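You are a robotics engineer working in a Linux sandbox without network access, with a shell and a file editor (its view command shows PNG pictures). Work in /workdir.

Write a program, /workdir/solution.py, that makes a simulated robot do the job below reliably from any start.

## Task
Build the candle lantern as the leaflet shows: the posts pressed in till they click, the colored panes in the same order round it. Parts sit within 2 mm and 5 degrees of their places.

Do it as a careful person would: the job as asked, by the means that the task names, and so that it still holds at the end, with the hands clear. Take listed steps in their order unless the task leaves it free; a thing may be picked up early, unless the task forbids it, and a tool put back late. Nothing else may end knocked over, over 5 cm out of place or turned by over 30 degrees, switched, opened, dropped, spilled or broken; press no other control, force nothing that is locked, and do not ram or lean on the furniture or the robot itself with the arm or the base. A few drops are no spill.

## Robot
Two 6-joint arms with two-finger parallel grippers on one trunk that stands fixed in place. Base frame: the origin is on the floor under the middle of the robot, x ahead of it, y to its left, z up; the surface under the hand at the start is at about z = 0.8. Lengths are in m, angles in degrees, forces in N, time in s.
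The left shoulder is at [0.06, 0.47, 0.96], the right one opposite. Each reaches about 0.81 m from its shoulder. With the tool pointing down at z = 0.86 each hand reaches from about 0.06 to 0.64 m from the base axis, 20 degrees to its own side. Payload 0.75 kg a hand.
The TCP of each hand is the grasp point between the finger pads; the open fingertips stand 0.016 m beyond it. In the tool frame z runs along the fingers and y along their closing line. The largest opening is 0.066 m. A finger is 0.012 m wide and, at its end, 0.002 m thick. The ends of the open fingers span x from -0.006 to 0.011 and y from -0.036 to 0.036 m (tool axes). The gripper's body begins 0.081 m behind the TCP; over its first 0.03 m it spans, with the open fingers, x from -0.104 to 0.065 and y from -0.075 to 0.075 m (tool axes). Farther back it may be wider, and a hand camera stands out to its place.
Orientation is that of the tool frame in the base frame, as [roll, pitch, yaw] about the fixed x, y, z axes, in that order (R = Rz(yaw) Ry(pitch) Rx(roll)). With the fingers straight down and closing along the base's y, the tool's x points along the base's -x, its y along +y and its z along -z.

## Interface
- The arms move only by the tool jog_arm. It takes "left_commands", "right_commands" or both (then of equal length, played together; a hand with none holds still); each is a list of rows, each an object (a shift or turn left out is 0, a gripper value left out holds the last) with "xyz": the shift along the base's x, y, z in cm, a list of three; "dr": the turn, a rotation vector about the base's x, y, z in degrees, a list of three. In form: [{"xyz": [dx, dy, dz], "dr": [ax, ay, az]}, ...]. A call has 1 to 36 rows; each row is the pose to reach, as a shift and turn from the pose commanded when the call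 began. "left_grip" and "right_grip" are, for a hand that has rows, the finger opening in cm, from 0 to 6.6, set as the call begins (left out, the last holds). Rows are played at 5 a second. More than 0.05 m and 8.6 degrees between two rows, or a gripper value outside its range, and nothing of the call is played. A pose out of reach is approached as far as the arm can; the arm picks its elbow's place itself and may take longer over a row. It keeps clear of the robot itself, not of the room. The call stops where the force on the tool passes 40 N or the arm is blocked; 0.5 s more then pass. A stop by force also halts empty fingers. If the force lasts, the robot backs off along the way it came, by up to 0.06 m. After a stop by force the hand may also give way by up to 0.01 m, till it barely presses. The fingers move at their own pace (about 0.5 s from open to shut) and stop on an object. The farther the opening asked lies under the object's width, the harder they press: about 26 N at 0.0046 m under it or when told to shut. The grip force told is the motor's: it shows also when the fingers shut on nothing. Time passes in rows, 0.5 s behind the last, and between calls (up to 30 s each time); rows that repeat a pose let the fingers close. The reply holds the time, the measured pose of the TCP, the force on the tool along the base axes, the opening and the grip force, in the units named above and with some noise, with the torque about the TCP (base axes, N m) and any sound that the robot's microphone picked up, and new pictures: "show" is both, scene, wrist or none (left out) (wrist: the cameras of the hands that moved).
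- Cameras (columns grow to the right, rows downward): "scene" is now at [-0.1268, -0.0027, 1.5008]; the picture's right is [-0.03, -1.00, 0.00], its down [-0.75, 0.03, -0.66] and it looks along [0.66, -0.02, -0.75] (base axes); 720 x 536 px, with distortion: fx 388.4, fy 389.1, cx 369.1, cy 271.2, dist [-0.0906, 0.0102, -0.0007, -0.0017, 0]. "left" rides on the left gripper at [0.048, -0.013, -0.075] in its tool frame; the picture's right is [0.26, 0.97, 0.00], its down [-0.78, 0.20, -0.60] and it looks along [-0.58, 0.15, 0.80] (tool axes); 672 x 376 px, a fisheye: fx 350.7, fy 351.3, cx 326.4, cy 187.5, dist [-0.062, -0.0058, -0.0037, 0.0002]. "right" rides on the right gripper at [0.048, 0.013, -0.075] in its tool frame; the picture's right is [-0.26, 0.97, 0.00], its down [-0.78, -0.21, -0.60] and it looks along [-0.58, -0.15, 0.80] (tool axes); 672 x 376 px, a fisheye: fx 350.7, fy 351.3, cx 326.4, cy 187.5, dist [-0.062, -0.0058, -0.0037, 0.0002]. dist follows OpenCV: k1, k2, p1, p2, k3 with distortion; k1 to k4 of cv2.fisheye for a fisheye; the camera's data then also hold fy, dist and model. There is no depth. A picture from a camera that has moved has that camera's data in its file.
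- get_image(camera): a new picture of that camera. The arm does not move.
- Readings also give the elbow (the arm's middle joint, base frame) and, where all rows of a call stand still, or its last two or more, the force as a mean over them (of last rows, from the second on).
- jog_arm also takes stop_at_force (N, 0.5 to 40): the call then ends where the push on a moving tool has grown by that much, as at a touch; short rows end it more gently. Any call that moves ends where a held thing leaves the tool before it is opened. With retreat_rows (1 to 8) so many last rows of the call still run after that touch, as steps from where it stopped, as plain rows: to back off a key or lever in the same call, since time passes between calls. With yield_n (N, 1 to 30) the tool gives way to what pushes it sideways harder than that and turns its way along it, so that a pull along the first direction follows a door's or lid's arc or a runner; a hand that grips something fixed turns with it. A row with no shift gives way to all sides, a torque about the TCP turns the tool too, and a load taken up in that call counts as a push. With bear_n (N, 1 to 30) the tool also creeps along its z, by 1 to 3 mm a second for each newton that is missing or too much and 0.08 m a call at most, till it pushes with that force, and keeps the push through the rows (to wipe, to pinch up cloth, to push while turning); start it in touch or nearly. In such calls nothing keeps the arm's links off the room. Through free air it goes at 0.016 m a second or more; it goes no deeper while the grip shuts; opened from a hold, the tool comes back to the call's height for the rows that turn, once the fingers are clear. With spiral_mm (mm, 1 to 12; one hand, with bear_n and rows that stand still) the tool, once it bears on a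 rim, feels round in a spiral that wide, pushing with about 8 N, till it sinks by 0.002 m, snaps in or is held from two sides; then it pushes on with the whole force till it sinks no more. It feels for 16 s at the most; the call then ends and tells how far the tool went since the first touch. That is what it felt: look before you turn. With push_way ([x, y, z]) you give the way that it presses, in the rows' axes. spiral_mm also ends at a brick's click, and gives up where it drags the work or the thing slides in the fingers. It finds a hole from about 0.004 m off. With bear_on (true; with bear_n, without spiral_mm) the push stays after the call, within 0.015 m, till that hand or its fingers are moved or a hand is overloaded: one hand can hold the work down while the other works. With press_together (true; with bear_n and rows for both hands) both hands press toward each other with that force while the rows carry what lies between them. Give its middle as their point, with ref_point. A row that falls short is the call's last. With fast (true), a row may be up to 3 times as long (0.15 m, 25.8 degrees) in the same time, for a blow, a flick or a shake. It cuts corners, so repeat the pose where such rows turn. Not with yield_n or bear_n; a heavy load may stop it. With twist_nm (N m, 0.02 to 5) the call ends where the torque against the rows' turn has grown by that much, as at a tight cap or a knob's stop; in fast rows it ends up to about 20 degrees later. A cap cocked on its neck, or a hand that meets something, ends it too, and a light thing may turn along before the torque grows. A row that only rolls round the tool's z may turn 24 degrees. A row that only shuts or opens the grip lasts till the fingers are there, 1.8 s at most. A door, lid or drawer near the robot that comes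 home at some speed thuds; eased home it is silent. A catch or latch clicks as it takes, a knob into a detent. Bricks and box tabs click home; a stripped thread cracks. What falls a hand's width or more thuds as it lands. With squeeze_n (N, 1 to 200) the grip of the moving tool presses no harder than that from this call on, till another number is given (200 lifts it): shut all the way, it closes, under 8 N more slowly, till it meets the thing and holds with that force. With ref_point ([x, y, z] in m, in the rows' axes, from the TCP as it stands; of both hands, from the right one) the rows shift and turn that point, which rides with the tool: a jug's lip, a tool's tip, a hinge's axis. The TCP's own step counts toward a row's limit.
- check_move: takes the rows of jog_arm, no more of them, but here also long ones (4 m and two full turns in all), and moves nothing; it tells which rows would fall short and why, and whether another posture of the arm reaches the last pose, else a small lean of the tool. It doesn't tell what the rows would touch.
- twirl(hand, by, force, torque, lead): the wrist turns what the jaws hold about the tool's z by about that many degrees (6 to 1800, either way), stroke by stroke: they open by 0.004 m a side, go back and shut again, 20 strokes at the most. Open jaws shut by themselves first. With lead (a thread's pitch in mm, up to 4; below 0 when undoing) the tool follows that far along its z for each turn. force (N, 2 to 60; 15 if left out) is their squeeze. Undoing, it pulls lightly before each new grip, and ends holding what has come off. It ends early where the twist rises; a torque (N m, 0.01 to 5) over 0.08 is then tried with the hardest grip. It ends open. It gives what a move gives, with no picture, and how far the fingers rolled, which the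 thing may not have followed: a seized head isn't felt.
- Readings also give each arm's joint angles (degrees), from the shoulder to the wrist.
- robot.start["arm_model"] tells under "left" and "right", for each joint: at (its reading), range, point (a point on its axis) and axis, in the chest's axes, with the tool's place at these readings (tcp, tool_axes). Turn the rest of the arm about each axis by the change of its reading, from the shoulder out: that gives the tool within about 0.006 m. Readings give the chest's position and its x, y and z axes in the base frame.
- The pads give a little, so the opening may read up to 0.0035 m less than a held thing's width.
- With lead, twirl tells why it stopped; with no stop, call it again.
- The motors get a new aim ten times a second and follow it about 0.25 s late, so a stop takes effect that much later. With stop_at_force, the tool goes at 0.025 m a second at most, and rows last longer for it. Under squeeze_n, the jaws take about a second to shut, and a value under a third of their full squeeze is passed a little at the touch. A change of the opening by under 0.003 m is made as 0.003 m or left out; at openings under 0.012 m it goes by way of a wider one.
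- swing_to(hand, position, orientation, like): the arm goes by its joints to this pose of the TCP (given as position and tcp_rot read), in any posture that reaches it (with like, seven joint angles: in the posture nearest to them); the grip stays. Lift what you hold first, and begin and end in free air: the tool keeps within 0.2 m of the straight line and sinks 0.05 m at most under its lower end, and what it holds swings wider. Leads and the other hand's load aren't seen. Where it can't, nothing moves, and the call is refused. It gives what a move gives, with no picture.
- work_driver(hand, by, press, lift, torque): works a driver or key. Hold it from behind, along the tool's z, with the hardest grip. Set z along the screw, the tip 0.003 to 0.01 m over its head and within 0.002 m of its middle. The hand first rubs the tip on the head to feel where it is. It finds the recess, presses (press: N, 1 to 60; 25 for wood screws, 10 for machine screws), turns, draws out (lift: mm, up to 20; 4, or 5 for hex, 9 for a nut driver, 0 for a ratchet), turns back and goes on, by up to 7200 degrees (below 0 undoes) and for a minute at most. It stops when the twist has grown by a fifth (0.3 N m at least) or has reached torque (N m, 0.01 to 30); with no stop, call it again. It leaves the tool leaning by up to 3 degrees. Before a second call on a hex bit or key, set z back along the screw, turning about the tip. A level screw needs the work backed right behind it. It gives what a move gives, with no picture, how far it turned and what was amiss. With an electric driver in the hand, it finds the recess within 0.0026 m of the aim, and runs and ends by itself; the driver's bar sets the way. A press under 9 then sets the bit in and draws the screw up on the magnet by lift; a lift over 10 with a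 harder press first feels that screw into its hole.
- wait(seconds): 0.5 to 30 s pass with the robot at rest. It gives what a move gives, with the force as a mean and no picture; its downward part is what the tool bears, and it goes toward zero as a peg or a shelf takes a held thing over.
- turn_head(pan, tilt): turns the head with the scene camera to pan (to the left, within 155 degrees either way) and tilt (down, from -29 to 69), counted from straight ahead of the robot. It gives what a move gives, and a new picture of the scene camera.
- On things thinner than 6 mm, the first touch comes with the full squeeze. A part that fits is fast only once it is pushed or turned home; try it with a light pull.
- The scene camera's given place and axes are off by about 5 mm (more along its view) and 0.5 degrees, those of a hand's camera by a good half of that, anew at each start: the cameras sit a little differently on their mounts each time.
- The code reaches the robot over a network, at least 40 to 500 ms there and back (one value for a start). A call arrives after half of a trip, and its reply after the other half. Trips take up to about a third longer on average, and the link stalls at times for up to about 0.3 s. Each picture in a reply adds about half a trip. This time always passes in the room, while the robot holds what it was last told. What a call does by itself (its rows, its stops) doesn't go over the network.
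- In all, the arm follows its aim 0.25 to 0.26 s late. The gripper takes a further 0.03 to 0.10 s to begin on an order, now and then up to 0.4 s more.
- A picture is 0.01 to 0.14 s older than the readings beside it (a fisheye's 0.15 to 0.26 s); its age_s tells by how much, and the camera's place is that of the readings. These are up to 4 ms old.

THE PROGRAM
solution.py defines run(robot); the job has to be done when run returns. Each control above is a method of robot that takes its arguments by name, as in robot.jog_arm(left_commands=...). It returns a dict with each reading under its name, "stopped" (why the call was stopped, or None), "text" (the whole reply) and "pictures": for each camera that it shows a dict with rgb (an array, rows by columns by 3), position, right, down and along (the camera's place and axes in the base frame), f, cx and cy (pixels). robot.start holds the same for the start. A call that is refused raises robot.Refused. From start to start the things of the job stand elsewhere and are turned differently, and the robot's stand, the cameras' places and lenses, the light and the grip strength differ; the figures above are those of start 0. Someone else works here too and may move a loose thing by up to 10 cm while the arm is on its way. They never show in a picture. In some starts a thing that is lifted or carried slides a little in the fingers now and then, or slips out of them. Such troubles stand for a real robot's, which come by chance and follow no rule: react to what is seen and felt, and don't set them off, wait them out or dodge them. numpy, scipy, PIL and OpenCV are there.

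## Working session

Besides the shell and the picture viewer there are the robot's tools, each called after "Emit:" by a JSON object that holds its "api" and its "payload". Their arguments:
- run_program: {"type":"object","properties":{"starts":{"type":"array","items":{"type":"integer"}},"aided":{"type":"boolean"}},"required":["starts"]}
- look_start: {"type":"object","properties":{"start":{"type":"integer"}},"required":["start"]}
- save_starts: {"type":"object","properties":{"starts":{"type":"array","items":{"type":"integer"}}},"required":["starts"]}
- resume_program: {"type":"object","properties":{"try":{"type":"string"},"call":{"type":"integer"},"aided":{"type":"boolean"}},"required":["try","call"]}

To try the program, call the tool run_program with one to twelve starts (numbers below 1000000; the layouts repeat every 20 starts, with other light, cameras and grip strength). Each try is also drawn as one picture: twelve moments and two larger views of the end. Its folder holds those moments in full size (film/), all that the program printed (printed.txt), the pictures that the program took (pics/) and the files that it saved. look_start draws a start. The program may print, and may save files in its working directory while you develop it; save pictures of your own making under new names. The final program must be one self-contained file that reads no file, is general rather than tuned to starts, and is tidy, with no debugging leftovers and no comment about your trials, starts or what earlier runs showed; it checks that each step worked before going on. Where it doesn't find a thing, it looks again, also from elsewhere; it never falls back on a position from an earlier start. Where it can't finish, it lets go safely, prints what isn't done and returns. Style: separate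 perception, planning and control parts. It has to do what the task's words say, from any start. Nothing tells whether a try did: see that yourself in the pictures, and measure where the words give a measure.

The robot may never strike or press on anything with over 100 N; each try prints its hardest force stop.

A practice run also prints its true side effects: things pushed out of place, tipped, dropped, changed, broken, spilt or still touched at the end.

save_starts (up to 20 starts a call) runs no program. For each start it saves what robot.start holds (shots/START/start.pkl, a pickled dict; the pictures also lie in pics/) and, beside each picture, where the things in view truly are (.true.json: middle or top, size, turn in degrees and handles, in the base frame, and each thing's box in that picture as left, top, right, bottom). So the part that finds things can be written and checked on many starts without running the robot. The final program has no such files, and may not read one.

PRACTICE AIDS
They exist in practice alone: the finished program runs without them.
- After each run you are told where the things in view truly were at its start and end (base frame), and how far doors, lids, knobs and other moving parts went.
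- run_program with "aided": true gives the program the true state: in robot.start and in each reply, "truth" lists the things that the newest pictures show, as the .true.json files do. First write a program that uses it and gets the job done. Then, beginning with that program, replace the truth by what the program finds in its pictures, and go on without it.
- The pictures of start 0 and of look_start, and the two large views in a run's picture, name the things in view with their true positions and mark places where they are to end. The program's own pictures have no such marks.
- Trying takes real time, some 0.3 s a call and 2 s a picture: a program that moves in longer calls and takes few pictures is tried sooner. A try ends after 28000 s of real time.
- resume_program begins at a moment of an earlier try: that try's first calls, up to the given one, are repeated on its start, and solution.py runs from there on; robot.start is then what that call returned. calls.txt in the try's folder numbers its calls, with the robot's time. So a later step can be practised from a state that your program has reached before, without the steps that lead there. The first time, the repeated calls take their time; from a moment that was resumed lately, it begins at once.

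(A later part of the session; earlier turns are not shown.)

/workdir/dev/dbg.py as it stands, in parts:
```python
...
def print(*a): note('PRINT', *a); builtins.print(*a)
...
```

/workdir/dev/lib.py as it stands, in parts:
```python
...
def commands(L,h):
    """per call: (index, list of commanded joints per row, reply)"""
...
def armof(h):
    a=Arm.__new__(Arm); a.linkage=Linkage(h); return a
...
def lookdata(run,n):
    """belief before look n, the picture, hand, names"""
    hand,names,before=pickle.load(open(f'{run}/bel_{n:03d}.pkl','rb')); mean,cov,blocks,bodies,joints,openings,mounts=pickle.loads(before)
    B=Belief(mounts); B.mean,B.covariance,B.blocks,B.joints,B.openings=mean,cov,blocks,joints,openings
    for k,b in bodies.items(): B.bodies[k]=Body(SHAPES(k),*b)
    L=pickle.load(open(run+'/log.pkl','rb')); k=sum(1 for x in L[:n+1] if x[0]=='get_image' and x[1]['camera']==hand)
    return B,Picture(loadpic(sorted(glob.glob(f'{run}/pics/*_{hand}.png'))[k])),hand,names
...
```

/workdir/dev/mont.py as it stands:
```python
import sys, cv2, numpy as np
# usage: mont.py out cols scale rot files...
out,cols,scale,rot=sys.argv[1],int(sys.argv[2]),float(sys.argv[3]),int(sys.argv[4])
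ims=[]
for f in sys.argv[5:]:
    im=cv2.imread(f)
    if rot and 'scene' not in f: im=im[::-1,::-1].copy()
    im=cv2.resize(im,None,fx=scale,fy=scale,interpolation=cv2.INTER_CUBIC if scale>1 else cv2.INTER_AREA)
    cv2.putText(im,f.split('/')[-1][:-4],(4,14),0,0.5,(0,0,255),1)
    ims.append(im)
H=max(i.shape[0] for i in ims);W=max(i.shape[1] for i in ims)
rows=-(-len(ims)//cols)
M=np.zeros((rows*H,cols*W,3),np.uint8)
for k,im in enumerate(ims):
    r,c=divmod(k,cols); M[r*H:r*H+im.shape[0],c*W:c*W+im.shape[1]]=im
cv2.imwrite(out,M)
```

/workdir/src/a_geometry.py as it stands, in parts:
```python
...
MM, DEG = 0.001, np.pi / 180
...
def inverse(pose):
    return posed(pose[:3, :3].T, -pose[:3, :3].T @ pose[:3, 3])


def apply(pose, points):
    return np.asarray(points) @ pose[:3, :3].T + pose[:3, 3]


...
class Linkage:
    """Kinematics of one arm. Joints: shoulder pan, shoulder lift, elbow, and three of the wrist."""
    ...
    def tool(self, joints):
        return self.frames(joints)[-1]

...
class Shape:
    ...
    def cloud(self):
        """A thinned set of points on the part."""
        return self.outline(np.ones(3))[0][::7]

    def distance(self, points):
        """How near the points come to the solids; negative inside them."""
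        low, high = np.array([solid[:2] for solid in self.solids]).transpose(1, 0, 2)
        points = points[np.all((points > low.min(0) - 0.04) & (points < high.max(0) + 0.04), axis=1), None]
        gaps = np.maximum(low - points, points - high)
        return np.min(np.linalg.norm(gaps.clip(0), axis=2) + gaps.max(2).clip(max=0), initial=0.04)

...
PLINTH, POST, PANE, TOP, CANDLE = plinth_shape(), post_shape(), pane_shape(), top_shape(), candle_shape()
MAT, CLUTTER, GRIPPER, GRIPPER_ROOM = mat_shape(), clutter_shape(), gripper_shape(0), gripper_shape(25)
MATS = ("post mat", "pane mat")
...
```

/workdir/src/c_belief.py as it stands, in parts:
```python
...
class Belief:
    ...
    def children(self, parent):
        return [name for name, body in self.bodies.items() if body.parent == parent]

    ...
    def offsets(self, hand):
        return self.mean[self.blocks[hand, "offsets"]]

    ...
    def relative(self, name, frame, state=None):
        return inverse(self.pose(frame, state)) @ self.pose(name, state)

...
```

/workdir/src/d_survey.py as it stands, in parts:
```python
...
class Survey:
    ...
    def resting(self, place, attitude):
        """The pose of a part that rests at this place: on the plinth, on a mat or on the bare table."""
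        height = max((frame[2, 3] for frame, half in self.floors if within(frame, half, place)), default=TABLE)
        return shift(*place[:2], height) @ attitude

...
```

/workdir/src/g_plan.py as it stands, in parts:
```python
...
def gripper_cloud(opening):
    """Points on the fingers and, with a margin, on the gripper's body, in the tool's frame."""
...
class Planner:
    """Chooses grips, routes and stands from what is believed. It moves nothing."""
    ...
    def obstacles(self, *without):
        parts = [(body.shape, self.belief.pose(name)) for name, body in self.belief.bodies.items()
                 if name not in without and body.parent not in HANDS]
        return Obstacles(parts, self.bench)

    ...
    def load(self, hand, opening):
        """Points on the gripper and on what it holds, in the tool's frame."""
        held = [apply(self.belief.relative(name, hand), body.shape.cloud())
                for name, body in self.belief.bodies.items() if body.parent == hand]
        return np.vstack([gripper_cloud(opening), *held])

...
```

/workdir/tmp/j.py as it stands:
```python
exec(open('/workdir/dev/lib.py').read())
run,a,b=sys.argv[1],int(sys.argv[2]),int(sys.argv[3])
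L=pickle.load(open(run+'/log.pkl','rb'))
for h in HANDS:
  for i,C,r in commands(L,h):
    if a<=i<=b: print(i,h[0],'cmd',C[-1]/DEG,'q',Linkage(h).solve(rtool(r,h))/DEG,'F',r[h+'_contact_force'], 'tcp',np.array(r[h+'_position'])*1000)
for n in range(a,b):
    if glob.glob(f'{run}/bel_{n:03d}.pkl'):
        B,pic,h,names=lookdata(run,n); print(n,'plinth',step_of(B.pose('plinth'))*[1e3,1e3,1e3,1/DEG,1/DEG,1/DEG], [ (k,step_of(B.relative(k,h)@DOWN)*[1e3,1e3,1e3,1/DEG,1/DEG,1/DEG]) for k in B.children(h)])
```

Emit:
{"api": "run_program", "payload": {"starts": [80,81,93,67,70,74], "aided": true}}

```text
start 80: the program ran to its end; ended at 427 s after 137 calls; force stops 0; side effects: lantern candle on the floor; picture: runs/030_start80/film.png
truly, at the start (base frame, m): lantern plinth middle [0.378, 0.016, 0.809], turned 165.0 degrees; votive candle middle [0.39, 0.34, 0.832], turned 149.0 degrees; blue pane middle [0.342, -0.324, 0.857], turned -91.0 degrees; pink pane middle [0.442, -0.325, 0.857], turned -91.0 degrees; yellow pane middle [0.292, -0.323, 0.857], turned -91.0 degrees; green pane middle [0.392, -0.325, 0.857], turned -91.0 degrees; lantern top middle [0.332, -0.189, 0.836], turned -172.0 degrees; grooved post middle [0.44, 0.415, 0.87], turned -92.0 degrees; grooved post middle [0.438, 0.345, 0.87], turned -92.0 degrees; grooved post middle [0.436, 0.275, 0.87], turned -92.0 degrees; grooved post middle [0.434, 0.205, 0.87], turned -92.0 degrees; pane board middle [0.368, -0.259, 0.81], turned -91.0 degrees; post board middle [0.382, 0.311, 0.81], turned -92.0 degrees; self-inking stamp middle [0.55, 0.17, 0.835], turned -90.0 degrees; open ink pad middle [0.555, 0.06, 0.807], turned -90.0 degrees; leaflet middle [0.604, -0.247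, 0.933], turned -89.0 degrees
truly, at the end (base frame, m): lantern plinth middle [0.378, 0.016, 0.809], turned 165.0 degrees; votive candle middle [0.178, 0.263, 0.02], turned -147.0 degrees; blue pane middle [0.342, -0.324, 0.857], turned -91.0 degrees; pink pane middle [0.442, -0.325, 0.857], turned -91.0 degrees; yellow pane middle [0.292, -0.323, 0.857], turned -91.0 degrees; green pane middle [0.392, -0.325, 0.857], turned -91.0 degrees; lantern top middle [0.332, -0.189, 0.836], turned -172.0 degrees; grooved post middle [0.44, 0.415, 0.87], turned -92.0 degrees; grooved post middle [0.438, 0.345, 0.87], turned -92.0 degrees; grooved post middle [0.436, 0.275, 0.87], turned -92.0 degrees; grooved post middle [0.434, 0.205, 0.87], turned -92.0 degrees; gift tag middle [0.58, 0.565, 0.8], turned -84.0 degrees; card blank middle [0.57, 0.705, 0.8], turned -94.0 degrees; gift tag middle [0.57, 0.485, 0.8], turned -95.0 degrees; post board middle [0.382, 0.311, 0.81], turned -92.0 degrees; paper creaser middle [0.574, 0.415, 0.803], turned -86.0 degrees
While fitting the candle: practice drop.
While fitting the candle: the candle cannot be found.
While fitting the candle: the candle cannot be found.
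While fitting the candle: the candle cannot be found.
While fitting the candle: the candle cannot be found.
END 426.9 left ['candle', 'first post'] []

start 81: the program ran to its end; ended at 515 s after 225 calls; force stops 0; side effects: none; picture: runs/030_start81/film.png
truly, at the start (base frame, m): lantern plinth middle [0.459, 0.122, 0.809], turned 3.0 degrees; votive candle middle [0.468, 0.259, 0.828], turned -130.0 degrees; blue pane middle [0.416, -0.214, 0.857], turned -89.0 degrees; pink pane middle [0.516, -0.212, 0.857], turned -89.0 degrees; yellow pane middle [0.366, -0.215, 0.857], turned -89.0 degrees; green pane middle [0.466, -0.213, 0.857], turned -89.0 degrees; lantern top middle [0.426, -0.046, 0.836], turned -163.0 degrees; grooved post middle [0.467, 0.541, 0.87], turned -87.0 degrees; grooved post middle [0.471, 0.471, 0.87], turned -87.0 degrees; grooved post middle [0.475, 0.401, 0.87], turned -87.0 degrees; grooved post middle [0.479, 0.331, 0.87], turned -87.0 degrees; pane board middle [0.44, -0.148, 0.81], turned -89.0 degrees; post board middle [0.418, 0.433, 0.81], turned -87.0 degrees; self-inking stamp middle [0.6, 0.27, 0.835], turned -90.0 degrees; rubber stamp middle [0.6, 0.35, 0.834], turned -90.0 degrees; leaflet middle [0.658, -0.14, 0.933], turned -90.0 degrees
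truly, at the end (base frame, m): lantern plinth middle [0.459, 0.122, 0.809], turned 4.0 degrees; votive candle middle [0.459, 0.122, 0.831], turned -148.0 degrees; blue pane middle [0.416, -0.214, 0.857], turned -89.0 degrees; pink pane middle [0.516, -0.212, 0.857], turned -89.0 degrees; yellow pane middle [0.366, -0.215, 0.857], turned -89.0 degrees; green pane middle [0.466, -0.213, 0.857], turned -89.0 degrees; lantern top middle [0.426, -0.046, 0.836], turned -163.0 degrees; grooved post middle [0.467, 0.541, 0.87], turned -87.0 degrees; grooved post middle [0.482, 0.455, 0.871], turned -87.0 degrees; grooved post middle [0.474, 0.401, 0.87], turned -88.0 degrees; grooved post middle [0.503, 0.173, 0.869], turned -176.0 degrees; post board middle [0.418, 0.433, 0.81], turned -87.0 degrees; gift tag middle [0.62, 0.585, 0.8], turned -95.0 degrees; rubber stamp middle [0.6, 0.43, 0.834], turned -90.0 degrees; paper creaser middle [0.624, 0.515, 0.803], turned -86.0 degrees; gift tag middle [0.63, 0.665, 0.8], turned -84.0 degrees
While fitting the candle: practice drop.
While fitting the first post: practice drop.
While fitting the first post: the first post is not in the hand.
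END 514.9 left [] []

start 93: the program ran to its end; ended at 485 s after 174 calls; force stops 0; side effects: none; picture: runs/030_start93/film.png
truly, at the start (base frame, m): lantern plinth middle [0.435, -0.005, 0.809], turned -20.0 degrees; votive candle middle [0.481, 0.228, 0.832], turned 147.0 degrees; blue pane middle [0.451, -0.341, 0.857], turned -87.0 degrees; pink pane middle [0.551, -0.336, 0.857], turned -87.0 degrees; yellow pane middle [0.401, -0.344, 0.857], turned -87.0 degrees; green pane middle [0.501, -0.339, 0.857], turned -87.0 degrees; lantern top middle [0.504, -0.197, 0.836], turned 15.0 degrees; grooved post middle [0.516, 0.431, 0.87], turned -86.0 degrees; grooved post middle [0.521, 0.362, 0.87], turned -86.0 degrees; grooved post middle [0.526, 0.292, 0.87], turned -86.0 degrees; grooved post middle [0.531, 0.222, 0.87], turned -86.0 degrees; pane board middle [0.472, -0.275, 0.81], turned -87.0 degrees; card blank middle [0.67, 0.705, 0.8], turned -94.0 degrees; leaflet middle [0.708, -0.24, 0.933], turned -90.0 degrees; gift tag middle [0.68, 0.565, 0.8], turned -84.0 degrees
truly, at the end (base frame, m): lantern plinth middle [0.435, -0.005, 0.809], turned -20.0 degrees; votive candle middle [0.434, -0.004, 0.831], turned 87.0 degrees; blue pane middle [0.451, -0.341, 0.857], turned -87.0 degrees; pink pane middle [0.551, -0.336, 0.857], turned -87.0 degrees; yellow pane middle [0.401, -0.344, 0.857], turned -87.0 degrees; green pane middle [0.501, -0.339, 0.857], turned -87.0 degrees; lantern top middle [0.504, -0.197, 0.836], turned 15.0 degrees; grooved post middle [0.516, 0.431, 0.87], turned -86.0 degrees; grooved post middle [0.521, 0.362, 0.87], turned -86.0 degrees; grooved post middle [0.406, 0.056, 0.869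], turned -109.0 degrees; grooved post middle [0.532, 0.212, 0.871], turned -85.0 degrees; post board middle [0.468, 0.323, 0.81], turned -86.0 degrees
While fitting the candle: practice drop.
While fitting the first post: practice drop.
END 484.3 left [] []

start 67: the program ran to its end; ended at 927 s after 538 calls; force stops 0; side effects: none; picture: runs/030_start67/film.png
truly, at the start (base frame, m): lantern plinth middle [0.455, -0.069, 0.809], turned 14.0 degrees; votive candle middle [0.396, 0.137, 0.832], turned 32.0 degrees; blue pane middle [0.448, -0.444, 0.857], turned -88.0 degrees; pink pane middle [0.548, -0.441, 0.857], turned -88.0 degrees; yellow pane middle [0.398, -0.446, 0.857], turned -88.0 degrees; green pane middle [0.498, -0.443, 0.857], turned -88.0 degrees; lantern top middle [0.468, -0.297, 0.836], turned -88.0 degrees; grooved post middle [0.538, 0.328, 0.87], turned -91.0 degrees; grooved post middle [0.537, 0.258, 0.87], turned -91.0 degrees; grooved post middle [0.537, 0.188, 0.87], turned -91.0 degrees; grooved post middle [0.536, 0.118, 0.87], turned -91.0 degrees; pane board middle [0.471, -0.379, 0.81], turned -88.0 degrees; leaflet middle [0.708, -0.34, 0.933], turned -90.0 degrees; card blank middle [0.67, 0.605, 0.8], turned -94.0 degrees; booklet middle [0.69, 0.765, 0.801], turned -87.0 degrees; gift tag middle [0.68, 0.465, 0.8], turned -84.0 degrees
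truly, at the end (base frame, m): lantern plinth middle [0.455, -0.069, 0.809], turned 14.0 degrees; votive candle middle [0.454, -0.068, 0.831], turned -54.0 degrees; blue pane middle [0.448, -0.444, 0.857], turned -88.0 degrees; pink pane middle [0.548, -0.441, 0.857], turned -88.0 degrees; yellow pane middle [0.398, -0.446, 0.857], turned -88.0 degrees; green pane middle [0.498, -0.443, 0.857], turned -88.0 degrees; lantern top middle [0.468, -0.297, 0.836], turned -88.0 degrees; grooved post middle [0.577, 0.383, 0.819], turned -40.0 degrees; grooved post middle [0.536, 0.311, 0.838], turned -103.0 degrees; grooved post middle [0.485, -0.011, 0.826], turned 29.0 degrees; grooved post middle [0.532, 0.118, 0.87], turned -91.0 degrees; pane board middle [0.471, -0.379, 0.81], turned -88.0 degrees
While fitting the candle: practice drop.
While fitting the first post: practice drop.
While fitting the first post: the first post does not go in.
While fitting the first post: the first post is not in its place.
While fitting the first post: the first post is not seen in the hand.
While fitting the first post: the first post is not seen in the hand.
END 926.5 left ['first post'] []

start 70: the program ran to its end; ended at 357 s after 122 calls; force stops 0; side effects: none; picture: runs/030_start70/film.png
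truly, at the start (base frame, m): lantern plinth middle [0.491, 0.028, 0.809], turned 167.0 degrees; votive candle middle [0.645, 0.41, 0.831], turned -149.0 degrees; blue pane middle [0.506, -0.366, 0.857], turned -92.0 degrees; pink pane middle [0.606, -0.37, 0.857], turned -92.0 degrees; yellow pane middle [0.456, -0.365, 0.857], turned -92.0 degrees; green pane middle [0.556, -0.368, 0.857], turned -92.0 degrees; lantern top middle [0.527, -0.169, 0.836], turned -104.0 degrees; grooved post middle [0.585, 0.415, 0.87], turned -90.0 degrees; grooved post middle [0.585, 0.345, 0.87], turned -90.0 degrees; grooved post middle [0.585, 0.275, 0.87], turned -90.0 degrees; grooved post middle [0.585, 0.205, 0.87], turned -90.0 degrees; card blank middle [0.72, 0.705, 0.8], turned -94.0 degrees; booklet middle [0.74, 0.865, 0.801], turned -87.0 degrees; gift tag middle [0.73, 0.565, 0.8], turned -84.0 degrees
truly, at the end (base frame, m): lantern plinth middle [0.491, 0.028, 0.809], turned 167.0 degrees; votive candle middle [0.656, 0.27, 0.819], turned 36.0 degrees; blue pane middle [0.506, -0.366, 0.857], turned -92.0 degrees; pink pane middle [0.606, -0.37, 0.857], turned -92.0 degrees; yellow pane middle [0.456, -0.365, 0.857], turned -92.0 degrees; green pane middle [0.556, -0.368, 0.857], turned -92.0 degrees; lantern top middle [0.527, -0.169, 0.836], turned -104.0 degrees; grooved post middle [0.585, 0.415, 0.87], turned -90.0 degrees; grooved post middle [0.585, 0.345, 0.87], turned -90.0 degrees; grooved post middle [0.586, 0.262, 0.871], turned -90.0 degrees; grooved post middle [0.585, 0.205, 0.87], turned -90.0 degrees
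While fitting the candle: practice drop.
While fitting the candle: the candle is not in the hand.
While fitting the candle: the candle cannot be found.
While fitting the candle: the candle cannot be found.
While fitting the candle: the candle cannot be found.
END 357.4 left ['candle', 'first post'] []

start 74: the program ran to its end; ended at 525 s after 219 calls; force stops 0; side effects: none; picture: runs/030_start74/film.png
truly, at the start (base frame, m): lantern plinth middle [0.443, -0.063, 0.809], turned 122.0 degrees; votive candle middle [0.469, 0.328, 0.832], turned -109.0 degrees; blue pane middle [0.455, -0.435, 0.857], turned -90.0 degrees; pink pane middle [0.555, -0.435, 0.857], turned -90.0 degrees; yellow pane middle [0.405, -0.435, 0.857], turned -90.0 degrees; green pane middle [0.505, -0.435, 0.857], turned -90.0 degrees; lantern top middle [0.4, -0.237, 0.836], turned 5.0 degrees; grooved post middle [0.536, 0.312, 0.87], turned -90.0 degrees; grooved post middle [0.536, 0.242, 0.87], turned -90.0 degrees; grooved post middle [0.536, 0.172, 0.87], turned -90.0 degrees; grooved post middle [0.536, 0.102, 0.87], turned -90.0 degrees; pane board middle [0.48, -0.37, 0.81], turned -90.0 degrees; card blank middle [0.67, 0.605, 0.8], turned -94.0 degrees; booklet middle [0.69, 0.765, 0.801], turned -87.0 degrees; gift tag middle [0.68, 0.465, 0.8], turned -84.0 degrees; leaflet middle [0.708, -0.34, 0.933], turned -90.0 degrees
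truly, at the end (base frame, m): lantern plinth middle [0.442, -0.062, 0.809], turned 122.0 degrees; votive candle middle [0.443, -0.061, 0.831], turned -101.0 degrees; blue pane middle [0.455, -0.435, 0.857], turned -90.0 degrees; pink pane middle [0.555, -0.435, 0.857], turned -90.0 degrees; yellow pane middle [0.405, -0.435, 0.857], turned -90.0 degrees; green pane middle [0.505, -0.435, 0.857], turned -90.0 degrees; lantern top middle [0.4, -0.237, 0.836], turned 5.0 degrees; grooved post middle [0.523, 0.313, 0.871], turned -90.0 degrees; grooved post middle [0.536, 0.242, 0.87], turned -90.0 degrees; grooved post middle [0.536, 0.172, 0.87], turned -90.0 degrees; grooved post middle [0.376, -0.046, 0.869], turned 122.0 degrees; pane board middle [0.48, -0.37, 0.81], turned -90.0 degrees
While fitting the candle: practice drop.
While fitting the candle: the left arm was stopped: stopped in row 7 (left hand): the held thing left the tool; the commanded pose is now the measured one.
While fitting the first post: practice drop.
END 524.8 left [] []
```

```bash
cd /workdir && cat > dev/lg.py <<'EOF'
import sys,re
run=sys.argv[1]; a=int(sys.argv[2]) if len(sys.argv)>2 else 0; b=int(sys.argv[3]) if len(sys.argv)>3 else 10**6
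out=[]; 
for i,l in enumerate(open(f'/workdir/runs/{run}/out.txt')):
    if not a<=i<b: continue
    l=l.rstrip()
    if l.startswith('survey'):
        d=eval(l[7:]); k=[k for k in d if not k.endswith(('mat','pane','top'))]
        l='survey '+' | '.join(n+' '+';'.join(re.sub(r'\.\d*','',re.sub(r'\s+',' ',g)).replace(' mm ','').replace(' deg','') for g in d[n]) for n in k)
    elif l.startswith(('view','  hover','  press','  seen')): continue
    elif l.startswith('  look'):
        w=l.split(); l='  %s%s '%(w[1],w[2][0])+' '.join(w[3:]).replace(' post','').replace('plinth','pl')
        if out and out[-1][1].startswith('  ') and not out[-1][1].startswith('  SINK'): out[-1][1]+=' |'+l[1:]; continue
    else: l=re.sub(r'\s+',' ',l)[:150]
    out.append([i,l])
for i,l in out: print(i,l[:520])
EOF
python3 dev/lg.py 030_start81 | sed -n 1,75p
```

```text
0 ===== candle
1 survey plinth [453 123 818 ][0 0 2] | first post [468 333 820 ][0 0 1] | candle [468 266 800 ][0 0 5]
3   7l pl:214/0.94 mat:43/0.95 pane mat:72/0.74 | 9l pl:235/0.99 mat:12/0.92 pane mat:133/0.71 | 11l candle:71/0.93 first:162/0.96 | 13l candle:71/0.85 first:134/0.95
10 inspected [474.34 261.06 802.29] mm [16.2 0.3 5. ] deg
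11 hold candle [ 3. 0. 42.] mm [ 0. -0. 0.] deg tilt 0
12   15l candle:95/0.88 first:63/0.94 | 17l candle:123/0.92 first:89/0.93
14 reach candle [-0.47 0.35 1.65] mm [-0.2 0. -0. ] deg
15 gripped #19 t59 F [3.9, -1.4, -0.3] w 0.0349
16   21l candle:177/0.93
17 held [-0.87 0.21 2.59] mm [-0.3 0.2 -0.2] deg
18 DROPPED candle [477.56 233.04 886.1 ] mm [-10.5 161.1 37.4] deg
19 PRINT While fitting the candle: practice drop.
20 ===== candle
21 survey plinth [453 124 818 ][0 0 3] | first post [468 335 820 ][0 0 1] | candle [484 242 800 ][0 0 8];[465 235 820 ][-15 89 15]
23   32l pl:217/0.97 mat:68/0.97 pane mat:58/0.72 | 34l pl:219/1.00 mat:129/0.81 pane mat:37/0.62 | 36l pl:166/0.95 candle:50/0.42
28 RESULT candle Sighting(points=50, match=0.42) [ 0. -0. 0.] mm [0. 0. 0.] deg ('true', [0.491, 0.238, 0.824], -143.0, 0, ('rel', [38.0, 114.2, -18.0]))
30   38l pl:193/0.99 candle:55/0.29
31 RESULT candle Sighting(points=55, match=0.2909090909090909) [-0. 0. -0.] mm [0. 0. 0.] deg ('true', [0.491, 0.238, 0.824], -143.0, 0, ('rel', [38.0, 1
33   40l pl:200/0.99 candle:51/0.37
34 RESULT candle Sighting(points=51, match=0.37254901960784315) [-0. 0. -0.] mm [0. 0. 0.] deg ('true', [0.491, 0.238, 0.824], -143.0, 0, ('rel', [38.0, 
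36   42l pl:170/0.88 candle:51/0.18
37 RESULT candle Sighting(points=51, match=0.17647058823529413) [-0. 0. -0.] mm [0. 0. 0.] deg ('true', [0.491, 0.238, 0.824], -143.0, 0, ('rel', [38.0, 
39   44l candle:68/0.93 first:38/0.79 | 46l candle:58/0.83 first:74/0.96
42 inspected [497.19 234.75 796.88] mm [ 0.3 -0. 8. ] deg
43 hold candle [-3. 0. 42.] mm [ 0. -0. 180.] deg tilt 0
44   48l candle:98/0.94 first:151/0.97 | 50l candle:122/0.93 first:197/0.98
46 reach candle [-0.07 -1.04 -0.01] mm [ 0.1 0.1 -0.2] deg
47 gripped #52 t148 F [2.0, -1.0, 0.2] w 0.0358
48   54l candle:174/0.95
49 held [ 0.42 -0.39 0.18] mm [-0.1 -0.3 -0.1] deg
51   57r pl:179/0.96 candle:51/0.94 | 59r pl:161/0.96 candle:41/0.95 | 60l candle:174/0.96 pl:103/0.97 | 62r pl:157/0.98 candle:40/0.95 | 63l candle:174/0.94 pl:112/0.97 | 65r pl:157/0.96 candle:37/0.92 | 66l candle:174/0.95 pl:122/0.98
60  SINK [0. 0.] [[0.32, 0.15, -5.84], [0.32, 0.15, -5.84]] F [ 1. -0.7 1.1] free 0.9 q [ 41.24 41.89 65.35 -0.65 74.24 -134.58]
61   68r pl:154/0.95 candle:21/0.95 | 69l candle:145/0.95 pl:120/1.00
64 lowered #69 t174 F [1.0, -0.7, 1.1] w 0.0358
65 [[0.44, 0.47, -5.85], [0.44, 0.47, -5.85]] release 0.0
66   71r pl:153/0.94 candle:20/0.95 | 72l candle:141/0.94 pl:127/0.94
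68 lowered #72 t177 F [1.2, -0.4, 2.6] w 0.0358
69 [[0.26, 0.26, -11.55], [0.26, 0.26, -11.55]] release 0.0
70   76r pl:156/0.99 candle:45/0.96
71 RESULT candle Sighting(points=45, match=0.9555555555555556) [-0.22 0.64 -0.55] mm [-0.4 0.5 0. ] deg ('true', [0.459, 0.122, 0.831], -148.0, 0, ('rel'
72 ===== first post
73 hold first post [ 3. 0. 62.] mm [ 0. -0. 0.] deg tilt 0
74   80l first:84/0.86 | 82l first:109/0.94
76 reach first post [-0.7 0.06 -0.58] mm [-0.1 -0. -0.2] deg
77 gripped #84 t210 F [6.8, -2.8, 0.1] w 0.015
78   86l first:233/0.89
79 held [-0.24 -0.24 0.59] mm [-0.5 0.1 0. ] deg
80 DROPPED first post [497.34 313.49 919.25] mm [ 21.7 -171.3 26.3] deg
81 PRINT While fitting the first post: practice drop.
82 ===== first post
83 survey plinth [453 124 818 ][0 0 3] | first post [555 238 808 ][-69 69 69]
85   97l pl:171/1.00 mat:98/0.89 pane mat:108/0.79 | 99l pl:200/0.96 mat:63/0.98 pane mat:86/0.72 | 101l pl:133/0.99 first:134/0.28
90 RESULT first post Sighting(points=134, match=0.27611940298507465) [0. 0. 0.] mm [0. 0. 0.] deg ('true', [0.559, 0.283, 0.808], -1.0, 90, ('rel', [108.
92   103l pl:87/0.98 first:102/0.26
93 RESULT first post Sighting(points=102, match=0.2647058823529412) [ 0. -0. 0.] mm [0. 0. 0.] deg ('true', [0.559, 0.283, 0.808], -1.0, 90, ('rel', [108
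95   105l pl:123/1.00 first:92/0.25
96 RESULT first post Sighting(points=92, match=0.25) [-0. -0. 0.] mm [0. 0. 0.] deg ('true', [0.559, 0.283, 0.808], -1.0, 90, ('rel', [108.3, 155.5, -60.
98   107l pl:128/0.95 first:122/0.38
99 RESULT first post Sighting(points=122, match=0.3770491803278688) [-0. 0. 0.] mm [0. 0. 0.] deg ('true', [0.559, 0.283, 0.808], -1.0, 90, ('rel', [108.
101   109l first:159/0.96 | 111l first:128/0.99
104 inspected [564.08 232.12 808.66] mm [-69.8 68.4 66. ] deg
105 hold first post [-10.78 0. 82.1 ] mm [-109.6 0. 142.8] deg tilt 75
106   114l first:141/1.00 | 116l first:180/0.99
108 reach first post [ -9.17 3.9 -10.6 ] mm [-1.1 -0.6 1. ] deg
109 gripped #118 t291 F [-4.9, 0.2, 8.5] w 0.0
110 PRINT While fitting the first post: the first post is not in the hand.
111 ===== first post
112 survey plinth [453 124 818 ][0 0 3] | first post [570 235 808 ][-68 69 68]
114   126l pl:179/0.96 mat:72/0.97 pane mat:61/0.67 | 128l pl:215/1.00 mat:10/0.00 pane mat:139/0.71 | 130l pl:125/0.99 first:132/0.23
119 RESULT first post Sighting(points=132, match=0.22727272727272727) [0. 0. 0.] mm [0. 0. 0.] deg ('true', [0.576, 0.283, 0.808], -3.0, 90, ('rel', [125.
121   132l pl:123/1.00 first:94/0.28
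122 RESULT first post Sighting(points=94, match=0.2765957446808511) [-0. 0. 0.] mm [0. 0. 0.] deg ('true', [0.576, 0.283, 0.808], -3.0, 90, ('rel', [125.3
124   134l pl:86/1.00 first:85/0.31
125 RESULT first post Sighting(points=85, match=0.3058823529411765) [-0. -0. 0.] mm [0. 0. 0.] deg ('true', [0.576, 0.283, 0.808], -3.0, 90, ('rel', [125.
127   136l pl:95/0.96 first:171/0.27
```

```bash
cd /workdir && python3 dev/lg.py 030_start81 127 | grep -v RESULT | cut -c1-330 | sed -n 1,22p; python3 tmp/j.py runs/030_start81 113 119 | cut -c1-220; python3 dev/mont.py tmp/m.png 3 0.42 0 runs/030_start81/ov_1{11,14,16}_left.jpg
```

```text
127   136l pl:95/0.96 first:171/0.27
130   138l first:137/0.91 | 140l first:113/0.89
133 inspected [580.23 231.39 806.81] mm [-68.6 69.3 64.5] deg
134 hold first post [-10.78 0. 82.1 ] mm [-109.6 0. 142.8] deg tilt 75
135   143l first:146/0.98 | 145l first:289/1.00
137 reach first post [-8.31 1.75 -8.26] mm [-1.1 -0.3 0.9] deg
138 gripped #147 t365 F [-4.4, -0.5, 3.2] w 0.0147
139   149l first:169/0.98
140 held [11.71 0.88 6.02] mm [ 0.6 -0.1 0.8] deg
141 rest [379.34 521.32 818.05] mm [ 0.1 -0. -57. ] deg
142   152l first:174/0.97 mat:84/0.86 pane mat:43/0.86
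143 set down #153 t385 F [0.9, 0.6, -0.6] w 0.0147
144 [ 0.84 0.77 -0.47] mm [ 0.1 -0.5 0.1] deg
146   158l first:93/0.98 | 160l first:149/0.91
149 inspected [381.51 519.26 817.75] mm [ -0.7 0.3 -56.6] deg
150 hold first post [-3. 0. 62.] mm [ 0. -0. 180.] deg tilt 0
151   162l first:85/0.88 | 164l first:116/0.90
153 reach first post [0. 0.79 1.99] mm [-0.4 -0.1 0.1] deg
154 gripped #166 t416 F [2.4, 0.9, -0.2] w 0.0154
155   168l first:284/0.95
156 held [0.34 0.91 3.23] mm [ 1.2 -0. -0.1] deg
158   172r pl:129/0.90 first:76/0.88 | 174r pl:127/0.93 first:51/0.86 | 175l first:276/0.92 pl:128/0.99 | 177r pl:120/0.89 first:45/0.96 | 178l first:276/0.93 pl:129/0.98 | 180r pl:121/0.92 first:44/0.95 | 181l first:274/0.92 pl:132/0.97 | 183r pl:121/0.88 first:43/0.91 | 184l first:270/0.90 pl:132/0.95 | 186r pl:122/0.86 first:
113 l cmd [  7.69  31.71  74.08  16.05  70.41 -88.67] q [  7.7   32.57  74.73  15.9   70.48 -88.59] F [-1.4, -0.2, 1.1] tcp [556.9 350.7 898.4]
115 l cmd [ 10.53  35.58  73.99  16.14  66.72 -86.52] q [ 10.78  36.75  74.16  15.92  66.98 -86.07] F [2.6, 0.2, 1.4] tcp [559.1 323.6 864.1]
117 l cmd [ 11.75  40.18  74.43  16.81  62.04 -86.73] q [ 12.18  40.37  74.31  17.02  62.33 -87.11] F [-8.4, 0.5, 7.5] tcp [563.5 308.3 831.7]
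118 l cmd [ 11.75  40.18  74.43  16.81  62.04 -86.73] q [ 12.07  40.22  74.17  17.18  62.35 -86.92] F [-4.9, 0.2, 8.5] tcp [564.8 308.6 834. ]
119 l cmd [ 12.07  36.97  72.27  16.86  65.6  -85.77] q [ 12.06  38.4   72.82  16.83  65.55 -85.46] F [1.1, -1.5, -1.5] tcp [564.5 308.3 856.9]
114 plinth [464.27 121.13 817.99  -0.    -0.14   3.29] []
116 plinth [464.33 121.15 818.     0.    -0.14   3.29] []
```

View /workdir/tmp/m.png

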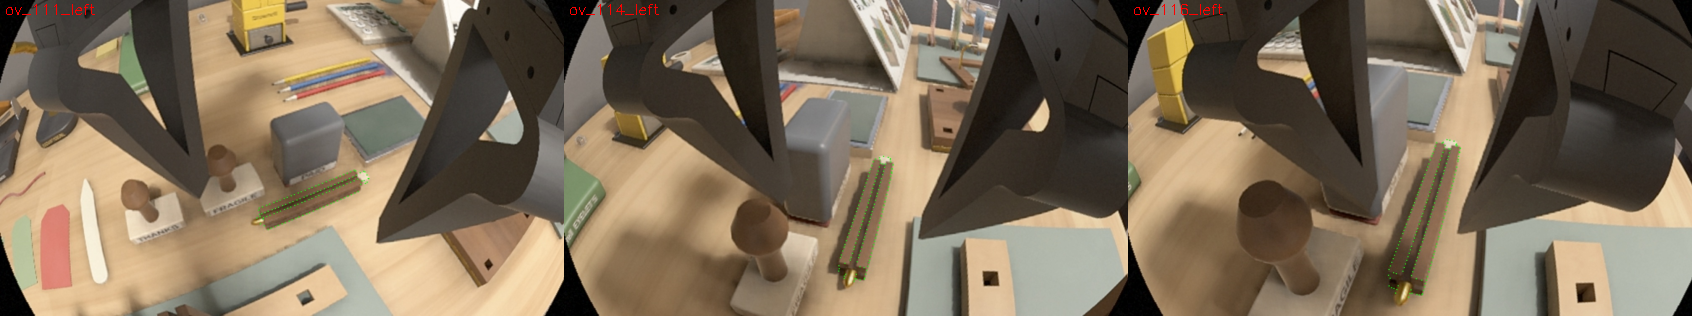

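```bash
cd /workdir && cat > dev/tr.py <<'EOF'
"""when did loose things truly move (aided runs)"""
import sys,pickle,numpy as np
L=pickle.load(open(f'/workdir/runs/{sys.argv[1]}/log.pkl','rb')); last={}; 
for i,(n,k,r) in enumerate(L):
    for t in r.get('truth') or []:
        if t['name'] not in ('grooved post','votive candle','lantern plinth','lantern top'): continue
        c=np.array(t['centre']); known=last.setdefault(t['name'],[])
        near=[j for j,(p,tl,_) in enumerate(known) if np.linalg.norm(p-c)<.004 and abs(tl-t['tilt'])<3]
        if near: known[near[0]]=(known[near[0]][0],known[near[0]][1],i)
        else:
            known.append((c,t['tilt'],i))
            if i>0 and (c[2]<.875 and t['name']=='grooved post' or t['name']!='grooved post' and c[2]<.836): print(i,t['name'].split()[-1],(c*1000).round(),'tilt',t['tilt'],end=' || ')
print()
EOF
for s in 81 93 74 70 67; do echo == $s; python3 dev/tr.py 030_start$s | cut -c1-900; done; python3 dev/lg.py 030_start70 18 | grep -v RESULT | cut -c1-260 | sed -n 1,26p
```

```text
== 81
24 candle [491. 238. 824.] tilt 0 || 70 candle [460. 122. 832.] tilt 0 || 89 post [559. 283. 808.] tilt 90 || 118 post [570. 283. 811.] tilt 90 || 119 post [576. 283. 808.] tilt 90 || 148 post [579. 283. 832.] tilt 90 || 150 post [457. 469. 871.] tilt 14 || 153 post [375. 521. 869.] tilt 0 || 169 post [482. 455. 871.] tilt 20 || 210 post [504. 172. 873.] tilt 1 || 216 post [504. 172. 869.] tilt 0 || 
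== 93
24 candle [482. 200. 832.] tilt 0 || 76 candle [434.  -4. 835.] tilt 1 || 82 candle [434.  -4. 831.] tilt 0 || 97 post [466. 250. 816.] tilt 90 || 127 post [465. 250. 840.] tilt 90 || 129 post [532. 212. 871.] tilt 11 || 132 post [437. 230. 870.] tilt 1 || 160 post [405.  57. 872.] tilt 0 || 
== 74
24 candle [498. 305. 832.] tilt 0 || 24 post [551. 314. 871.] tilt 16 || 53 candle [461. 261. 828.] tilt 94 || 109 candle [443. -62. 831.] tilt 1 || 127 post [430.  72. 816.] tilt 90 || 155 post [525. 313. 871.] tilt 12 || 157 post [432.  73. 840.] tilt 90 || 162 post [443. 207. 869.] tilt 0 || 206 post [377. -47. 870.] tilt 0 || 
== 70
24 candle [656. 270. 819.] tilt 93 || 49 post [588. 267. 871.] tilt 9 || 51 post [586. 262. 871.] tilt 14 || 
== 67
24 candle [402.  77. 832.] tilt 0 || 68 candle [454. -68. 832.] tilt 0 || 86 post [519. 132. 868.] tilt 13 || 87 post [536. 109. 871.] tilt 10 || 89 post [538. 353. 870.] tilt 25 || 89 post [537. 302. 856.] tilt 55 || 117 post [383.  -4. 853.] tilt 58 || 120 post [369.  17. 855.] tilt 66 || 142 post [365.  26. 869.] tilt 65 || 148 post [366.  22. 867.] tilt 64 || 150 post [367.  21. 871.] tilt 65 || 175 post [352.  47. 873.] tilt 55 || 253 post [348.  55. 870.] tilt 52 || 453 post [490. -21. 862.] tilt 51 || 454 post [484. -13. 839.] tilt 54 || 456 post [485. -11. 826.] tilt 90 || 506 post [542. 358. 867.] tilt 32 || 506 post [538. 304. 853.] tilt 59 || 532 post [529. 311. 870.] tilt 51 || 534 post [574. 382. 820.] tilt 104 || 534 post [535. 310. 845.] tilt 71 || 535 post [576. 383. 819.] tilt 101 || 535 post [534. 311. 838.] tilt 78 || 535 post [532. 118. 870.] tilt 0 || 
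18 DROPPED candle [642.65 344.04 990.08] mm [ 2.1 151. -13.2] deg
19 PRINT While fitting the candle: practice drop.
20 ===== candle
21 survey plinth [494 19 818 ][ 0 0 -11] | first post [589 195 820 ][0 0 0] | candle [648 279 820 ][ 58 75 -58]
23   32l pl:224/1.00 mat:103/0.97 pane mat:121/0.56 | 34l pl:212/0.97 mat:110/0.95 pane mat:33/0.73 | 36l pl:173/0.97 candle:47/0.43
30   38l pl:208/1.00 candle:54/0.20
33   40l pl:209/1.00 candle:56/0.41
36   42l candle:54/0.85 first:39/0.92 | 44l candle:56/0.89 first:166/0.95
39 inspected [649.46 292.43 817.65] mm [ 53.8 82.4 -49.6] deg
40 hold candle [-5.03 0. 28.82] mm [ -0. -110. -0.] deg tilt 110
41   46l candle:75/0.89 first:28/0.61 | 48l candle:105/0.89 first:40/0.68
43 reach candle [-24.14 5.03 -38.77] mm [-2.6 -3.7 0. ] deg
44 gripped #50 t131 F [3.2, -1.5, 20.4] w 0.0
45 PRINT While fitting the candle: the candle is not in the hand.
46 ===== candle
47 survey plinth [495 19 818 ][ 0 0 -11] | first post [589 197 820 ][0 0 0] | candle [678 216 820 ][-89 53 89]
49   58l pl:243/0.99 mat:121/0.93 pane mat:35/0.60 | 60l pl:202/1.00 mat:82/0.94 pane mat:105/0.61 | 62l pl:182/0.99 candle:46/0.28
56   64l pl:216/0.99 candle:51/0.24
59   66l pl:164/0.98 candle:45/0.29
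62   68l pl:182/0.98 candle:46/0.30
65   70l candle:68/0.63 first:96/0.96 | 72l candle:56/0.66 first:41/0.85 | 74l candle:67/0.49 first:131/0.83 | 76l candle:29/0.59 first:204/0.96
72 PRINT While fitting the candle: the candle cannot be found.
73 ===== candle
74 survey plinth [495 20 818 ][ 0 0 -12] | first post [589 197 820 ][0 0 0] | candle [678 216 820 ][-89 53 89]
76   82l pl:186/1.00 mat:120/0.95 pane mat:38/0.68 | 84l pl:203/0.99 mat:82/0.94 pane mat:107/0.64 | 86l pl:179/0.98 candle:46/0.41
83   88l pl:190/1.00 candle:47/0.23
```

```bash
cd /workdir && cat > tmp/cl.py <<'EOF'
exec(open('/workdir/dev/lib.py').read())
run,look,call=sys.argv[1],int(sys.argv[2]),int(sys.argv[3]); run='/workdir/runs/'+run
B,pic,hand,names=lookdata(run,look); L=pickle.load(open(run+'/log.pkl','rb')); P=Planner(B); A=armof(hand)
held=B.children(hand); 
for i,Q,r in commands(L,hand):
    if i!=call: continue
    for q in Q:
        q=2*q-A.resting(q); T=Linkage(hand).tool(q+B.offsets(hand)); O=P.obstacles(*MATS)
        cl=gripper_cloud(.016); g=min((s.distance(apply(v@T,cl)),k) for k,(s,v) in enumerate(O.items))
        pts=np.vstack([apply(inverse(v),s.cloud()) for s,v in O.items])
        h=min(s.distance(apply(v@T@B.relative(held[0],hand),POST.cloud())) for s,v in O.items) if held else 0
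        print((T[:3,3]/MM).round(),T[:3,2],'cloud %.0f'%(g[0]/MM),'solid %.0f'%(GRIPPER.distance(apply(inverse(T),pts))/MM),'held %.0f'%(h/MM))
EOF
python3 tmp/cl.py 030_start81 149 150 | awk 'NR%2==1'; echo; python3 tmp/cl.py 030_start93 128 129 | awk 'NR%2==1'; python3 dev/lg.py 030_start67 | grep -v RESULT | awk '/DROPPED first/{f=1} f' | cut -c1-240 | sed -n 1,24p
```

```text
[588. 309. 888.] [ 0.05 -0.27 -0.96] cloud 40 solid 40 held 40
[587. 309. 936.] [ 0.05 -0.27 -0.96] cloud 40 solid 40 held 40
[587. 309. 960.] [ 0.05 -0.27 -0.96] cloud 40 solid 40 held 40
[576. 331. 954.] [ 0.01 -0.3  -0.95] cloud 40 solid 40 held 40
[568. 350. 953.] [-0.02 -0.34 -0.94] cloud 40 solid 40 held 40
[558. 368. 953.] [-0.04 -0.38 -0.92] cloud 40 solid 40 held 40
[548. 386. 953.] [-0.06 -0.42 -0.91] cloud 40 solid 40 held 40
[538. 402. 954.] [-0.07 -0.46 -0.88] cloud 40 solid 40 held 40
[526. 417. 955.] [-0.07 -0.51 -0.86] cloud 40 solid 40 held 40
[515. 430. 957.] [-0.07 -0.55 -0.83] cloud 40 solid 40 held 40
[503. 443. 959.] [-0.06 -0.6  -0.8 ] cloud 40 solid 40 held 40
[492. 455. 961.] [-0.04 -0.64 -0.77] cloud 40 solid 40 held 40
[480. 466. 964.] [-0.02 -0.68 -0.73] cloud 40 solid 40 held 40
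[468. 476. 968.] [ 0.01 -0.72 -0.69] cloud 40 solid 40 held 40
[457. 485. 971.] [ 0.04 -0.75 -0.66] cloud 40 solid 40 held 40
[445. 493. 975.] [ 0.08 -0.78 -0.62] cloud 40 solid 40 held 40
[434. 501. 979.] [ 0.12 -0.81 -0.57] cloud 40 solid 40 held 40
[424. 507. 983.] [ 0.17 -0.83 -0.53] cloud 40 solid 40 held 40

[445. 230. 872.] [ 0.18  0.18 -0.97] cloud 40 solid 40 held 40
[445. 230. 887.] [ 0.18  0.18 -0.97] cloud 40 solid 40 held 40
[442. 232. 875.] [ 0.17  0.24 -0.96] cloud 40 solid 40 held 40
[441. 234. 875.] [ 0.17  0.28 -0.94] cloud 40 solid 40 held 40
[440. 236. 875.] [ 0.18  0.32 -0.93] cloud 40 solid 40 held 40
[440. 238. 876.] [ 0.18  0.36 -0.91] cloud 40 solid 40 held 40
[439. 239. 877.] [ 0.19  0.4  -0.9 ] cloud 40 solid 40 held 40
[439. 241. 878.] [ 0.2   0.44 -0.87] cloud 40 solid 40 held 40
[439. 242. 880.] [ 0.21  0.48 -0.85] cloud 40 solid 40 held 40
[439. 243. 882.] [ 0.22  0.52 -0.83] cloud 40 solid 40 held 40
[439. 244. 884.] [ 0.23  0.56 -0.8 ] cloud 40 solid 40 held 40
[439. 244. 887.] [ 0.24  0.59 -0.77] cloud 40 solid 40 held 40
[439. 244. 891.] [ 0.26  0.62 -0.74] cloud 40 solid 40 held 40
[439. 244. 894.] [ 0.27  0.66 -0.7 ] cloud 40 solid 40 held 40
[439. 244. 898.] [ 0.29  0.68 -0.67] cloud 40 solid 40 held 40
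[439. 243. 902.] [ 0.3   0.71 -0.63] cloud 40 solid 40 held 40
[439. 242. 906.] [ 0.32  0.74 -0.6 ] cloud 40 solid 40 held 40
[439. 241. 911.] [ 0.33  0.76 -0.56] cloud 40 solid 40 held 40
77 DROPPED first post [519.12 131.63 914.59] mm [ -27.4 -172.4 9.4] deg
78 PRINT While fitting the first post: practice drop.
79 ===== first post
80 survey plinth [450 -59 818 ][ 0 0 13]
82   93l pl:50/1.00 mat:88/0.97 pane mat:1/0.00 | 95l pl:61/1.00 mat:74/0.91 pane mat:2/0.00 | 98r pl:144/0.94 first:83/0.65 | 100r pl:145/0.92 first:75/0.87 | 101l first:404/0.44 pl:187/0.90 | 103r pl:145/0.92 first:79/0.72 | 104l first:38
123  SINK [0. 0.] [[-45.7, -15.62, -21.46], [-45.7, -15.63, -21.58]] F [ 0.3 -0.8 -0.8] free 0.0 q [ 56.9 66.51 14.12 -1.27 108.15 -15.22]
124   137r pl:150/0.95 first:41/0.46 | 138l first:211/0.56 pl:66/0.97 | 140r pl:149/0.95 first:38/0.29 | 141l first:216/0.57 pl:54/0.98
130  SINK [-0.33 -0.12] [[-57.0, -18.97, -33.35], [-57.01, -19.03, -33.67]] F [ 8. -12.9 0.8] free -3.3 q [ 56.91 59.19 30.91 -1.27 99.51 -15.19]
131   143r pl:147/0.91 first:38/0.39 | 144l first:214/0.55 pl:39/1.00 | 146r pl:145/0.95 first:37/0.35 | 147l first:216/0.56 pl:51/0.96
137  SINK [0. 0.] [[-53.78, -18.26, -35.52], [-53.79, -18.27, -35.95]] F [-0.7 1.1 -3. ] free -3.0 q [ 56.97 64.96 19.99 -1.25 105.38 -15.12]
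138   149r pl:139/0.94 first:36/0.36 | 150l first:234/0.58 pl:73/0.79 | 152r pl:144/0.92 first:43/0.37 | 153l first:235/0.62 pl:62/0.89
144  SINK [-0.12 0.33] [[-45.74, -15.04, -17.01], [-45.74, -15.01, -17.1]] F [-0.3 1.3 1.7] free 2.0 q [ 56.71 64.75 16.75 -1.11 106.91 -15.55]
145   155r pl:146/0.94 first:42/0.31 | 156l first:235/0.60 pl:69/0.93 | 158r pl:148/0.95 first:44/0.50 | 159l first:235/0.60 pl:68/0.84 | 161r pl:147/0.96 first:42/0.50 | 162l first:235/0.61 pl:69/0.88 | 164r pl:148/0.96 first:47/0.51 | 165
166  SINK [ 0.12 -0.33] [[-79.59, -25.53, -35.79], [-79.59, -25.55, -36.01]] F [ 5.5 -11.1 -0.9] free -0.6 q [ 57.67 64.87 21. -4.04 113.17 -15.59]
167   176r pl:148/0.91 first:26/0.23 | 177l first:142/0.56 pl:67/0.85 | 179r pl:149/0.92 first:25/0.28 | 180l first:142/0.56 pl:72/0.86 | 182r pl:146/0.91 first:22/0.32 | 183l first:139/0.57 pl:68/0.88 | 185r pl:147/0.92 first:21/0.33 | 186
179  SINK [0.33 0.12] [[-75.72, -24.11, -22.28], [-75.72, -24.09, -22.35]] F [-2.1 5.1 -0.8] free -0.3 q [ 57.63 66.32 15.32 -4.07 116.48 -15.74]
180   188r pl:148/0.95 first:34/0.29 | 189l first:141/0.56 pl:72/0.78 | 191r pl:149/0.94 first:26/0.46 | 192l first:142/0.56 pl:70/0.81 | 194r pl:145/0.93 first:29/0.31 | 195l first:141/0.59 pl:70/0.84 | 197r pl:145/0.92 first:19/0.42 | 198
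192  SINK [-0.45 0.21] [[-73.94, -23.36, -20.13], [-73.94, -23.35, -20.13]] F [ 0.3 -1.1 1.5] free -1.2 q [ 57.68 65.41 16.66 -4.23 115.59 -15.74]
193   200r pl:147/0.93 first:34/0.44 | 201l first:142/0.53 pl:72/0.82 | 203r pl:148/0.93 first:22/0.32 | 204l first:152/0.62 pl:71/0.80 | 206r pl:147/0.94 first:28/0.25 | 207l first:152/0.57 pl:71/0.72
202  SINK [-0.21 -0.45] [[-70.16, -23.06, -19.19], [-70.16, -23.02, -19.24]] F [-4.1 5.2 1.2] free 0.8 q [ 57.72 65.32 16.3 -3.8 114.59 -15.28]
203   209r pl:147/0.94 first:33/0.48 | 210l first:149/0.54 pl:66/0.77 | 212r pl:147/0.93 first:35/0.31 | 213l first:152/0.59 pl:67/0.66 | 215r pl:148/0.94 first:31/0.48 | 216l first:151/0.57 pl:68/0.76 | 218r pl:148/0.95 first:33/0.42 | 219
215  SINK [-0.66 -0.23] [[-72.7, -23.3, -23.76], [-72.71, -23.26, -23.89]] F [-0.3 0.7 -0.3] free -2.3 q [ 57.58 66.85 14.1 -3.65 115.72 -15.68]
216   221r pl:147/0.93 first:31/0.32 | 222l first:152/0.57 pl:68/0.72 | 224r pl:148/0.93 first:33/0.42 | 225l first:126/0.67 pl:54/0.81 | 227r pl:149/0.96 first:14/0.43 | 228l first:129/0.62 pl:64/0.86 | 230r pl:148/0.96 first:13/0.23 | 231
237  SINK [-0.89 0.43] [[-84.64, -26.13, -21.83], [-84.64, -26.11, -21.84]] F [ 1.7 -2.8 -0.5] free -2.2 q [ 57.83 66.48 17.04 -5.27 118.64 -15.36]
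```

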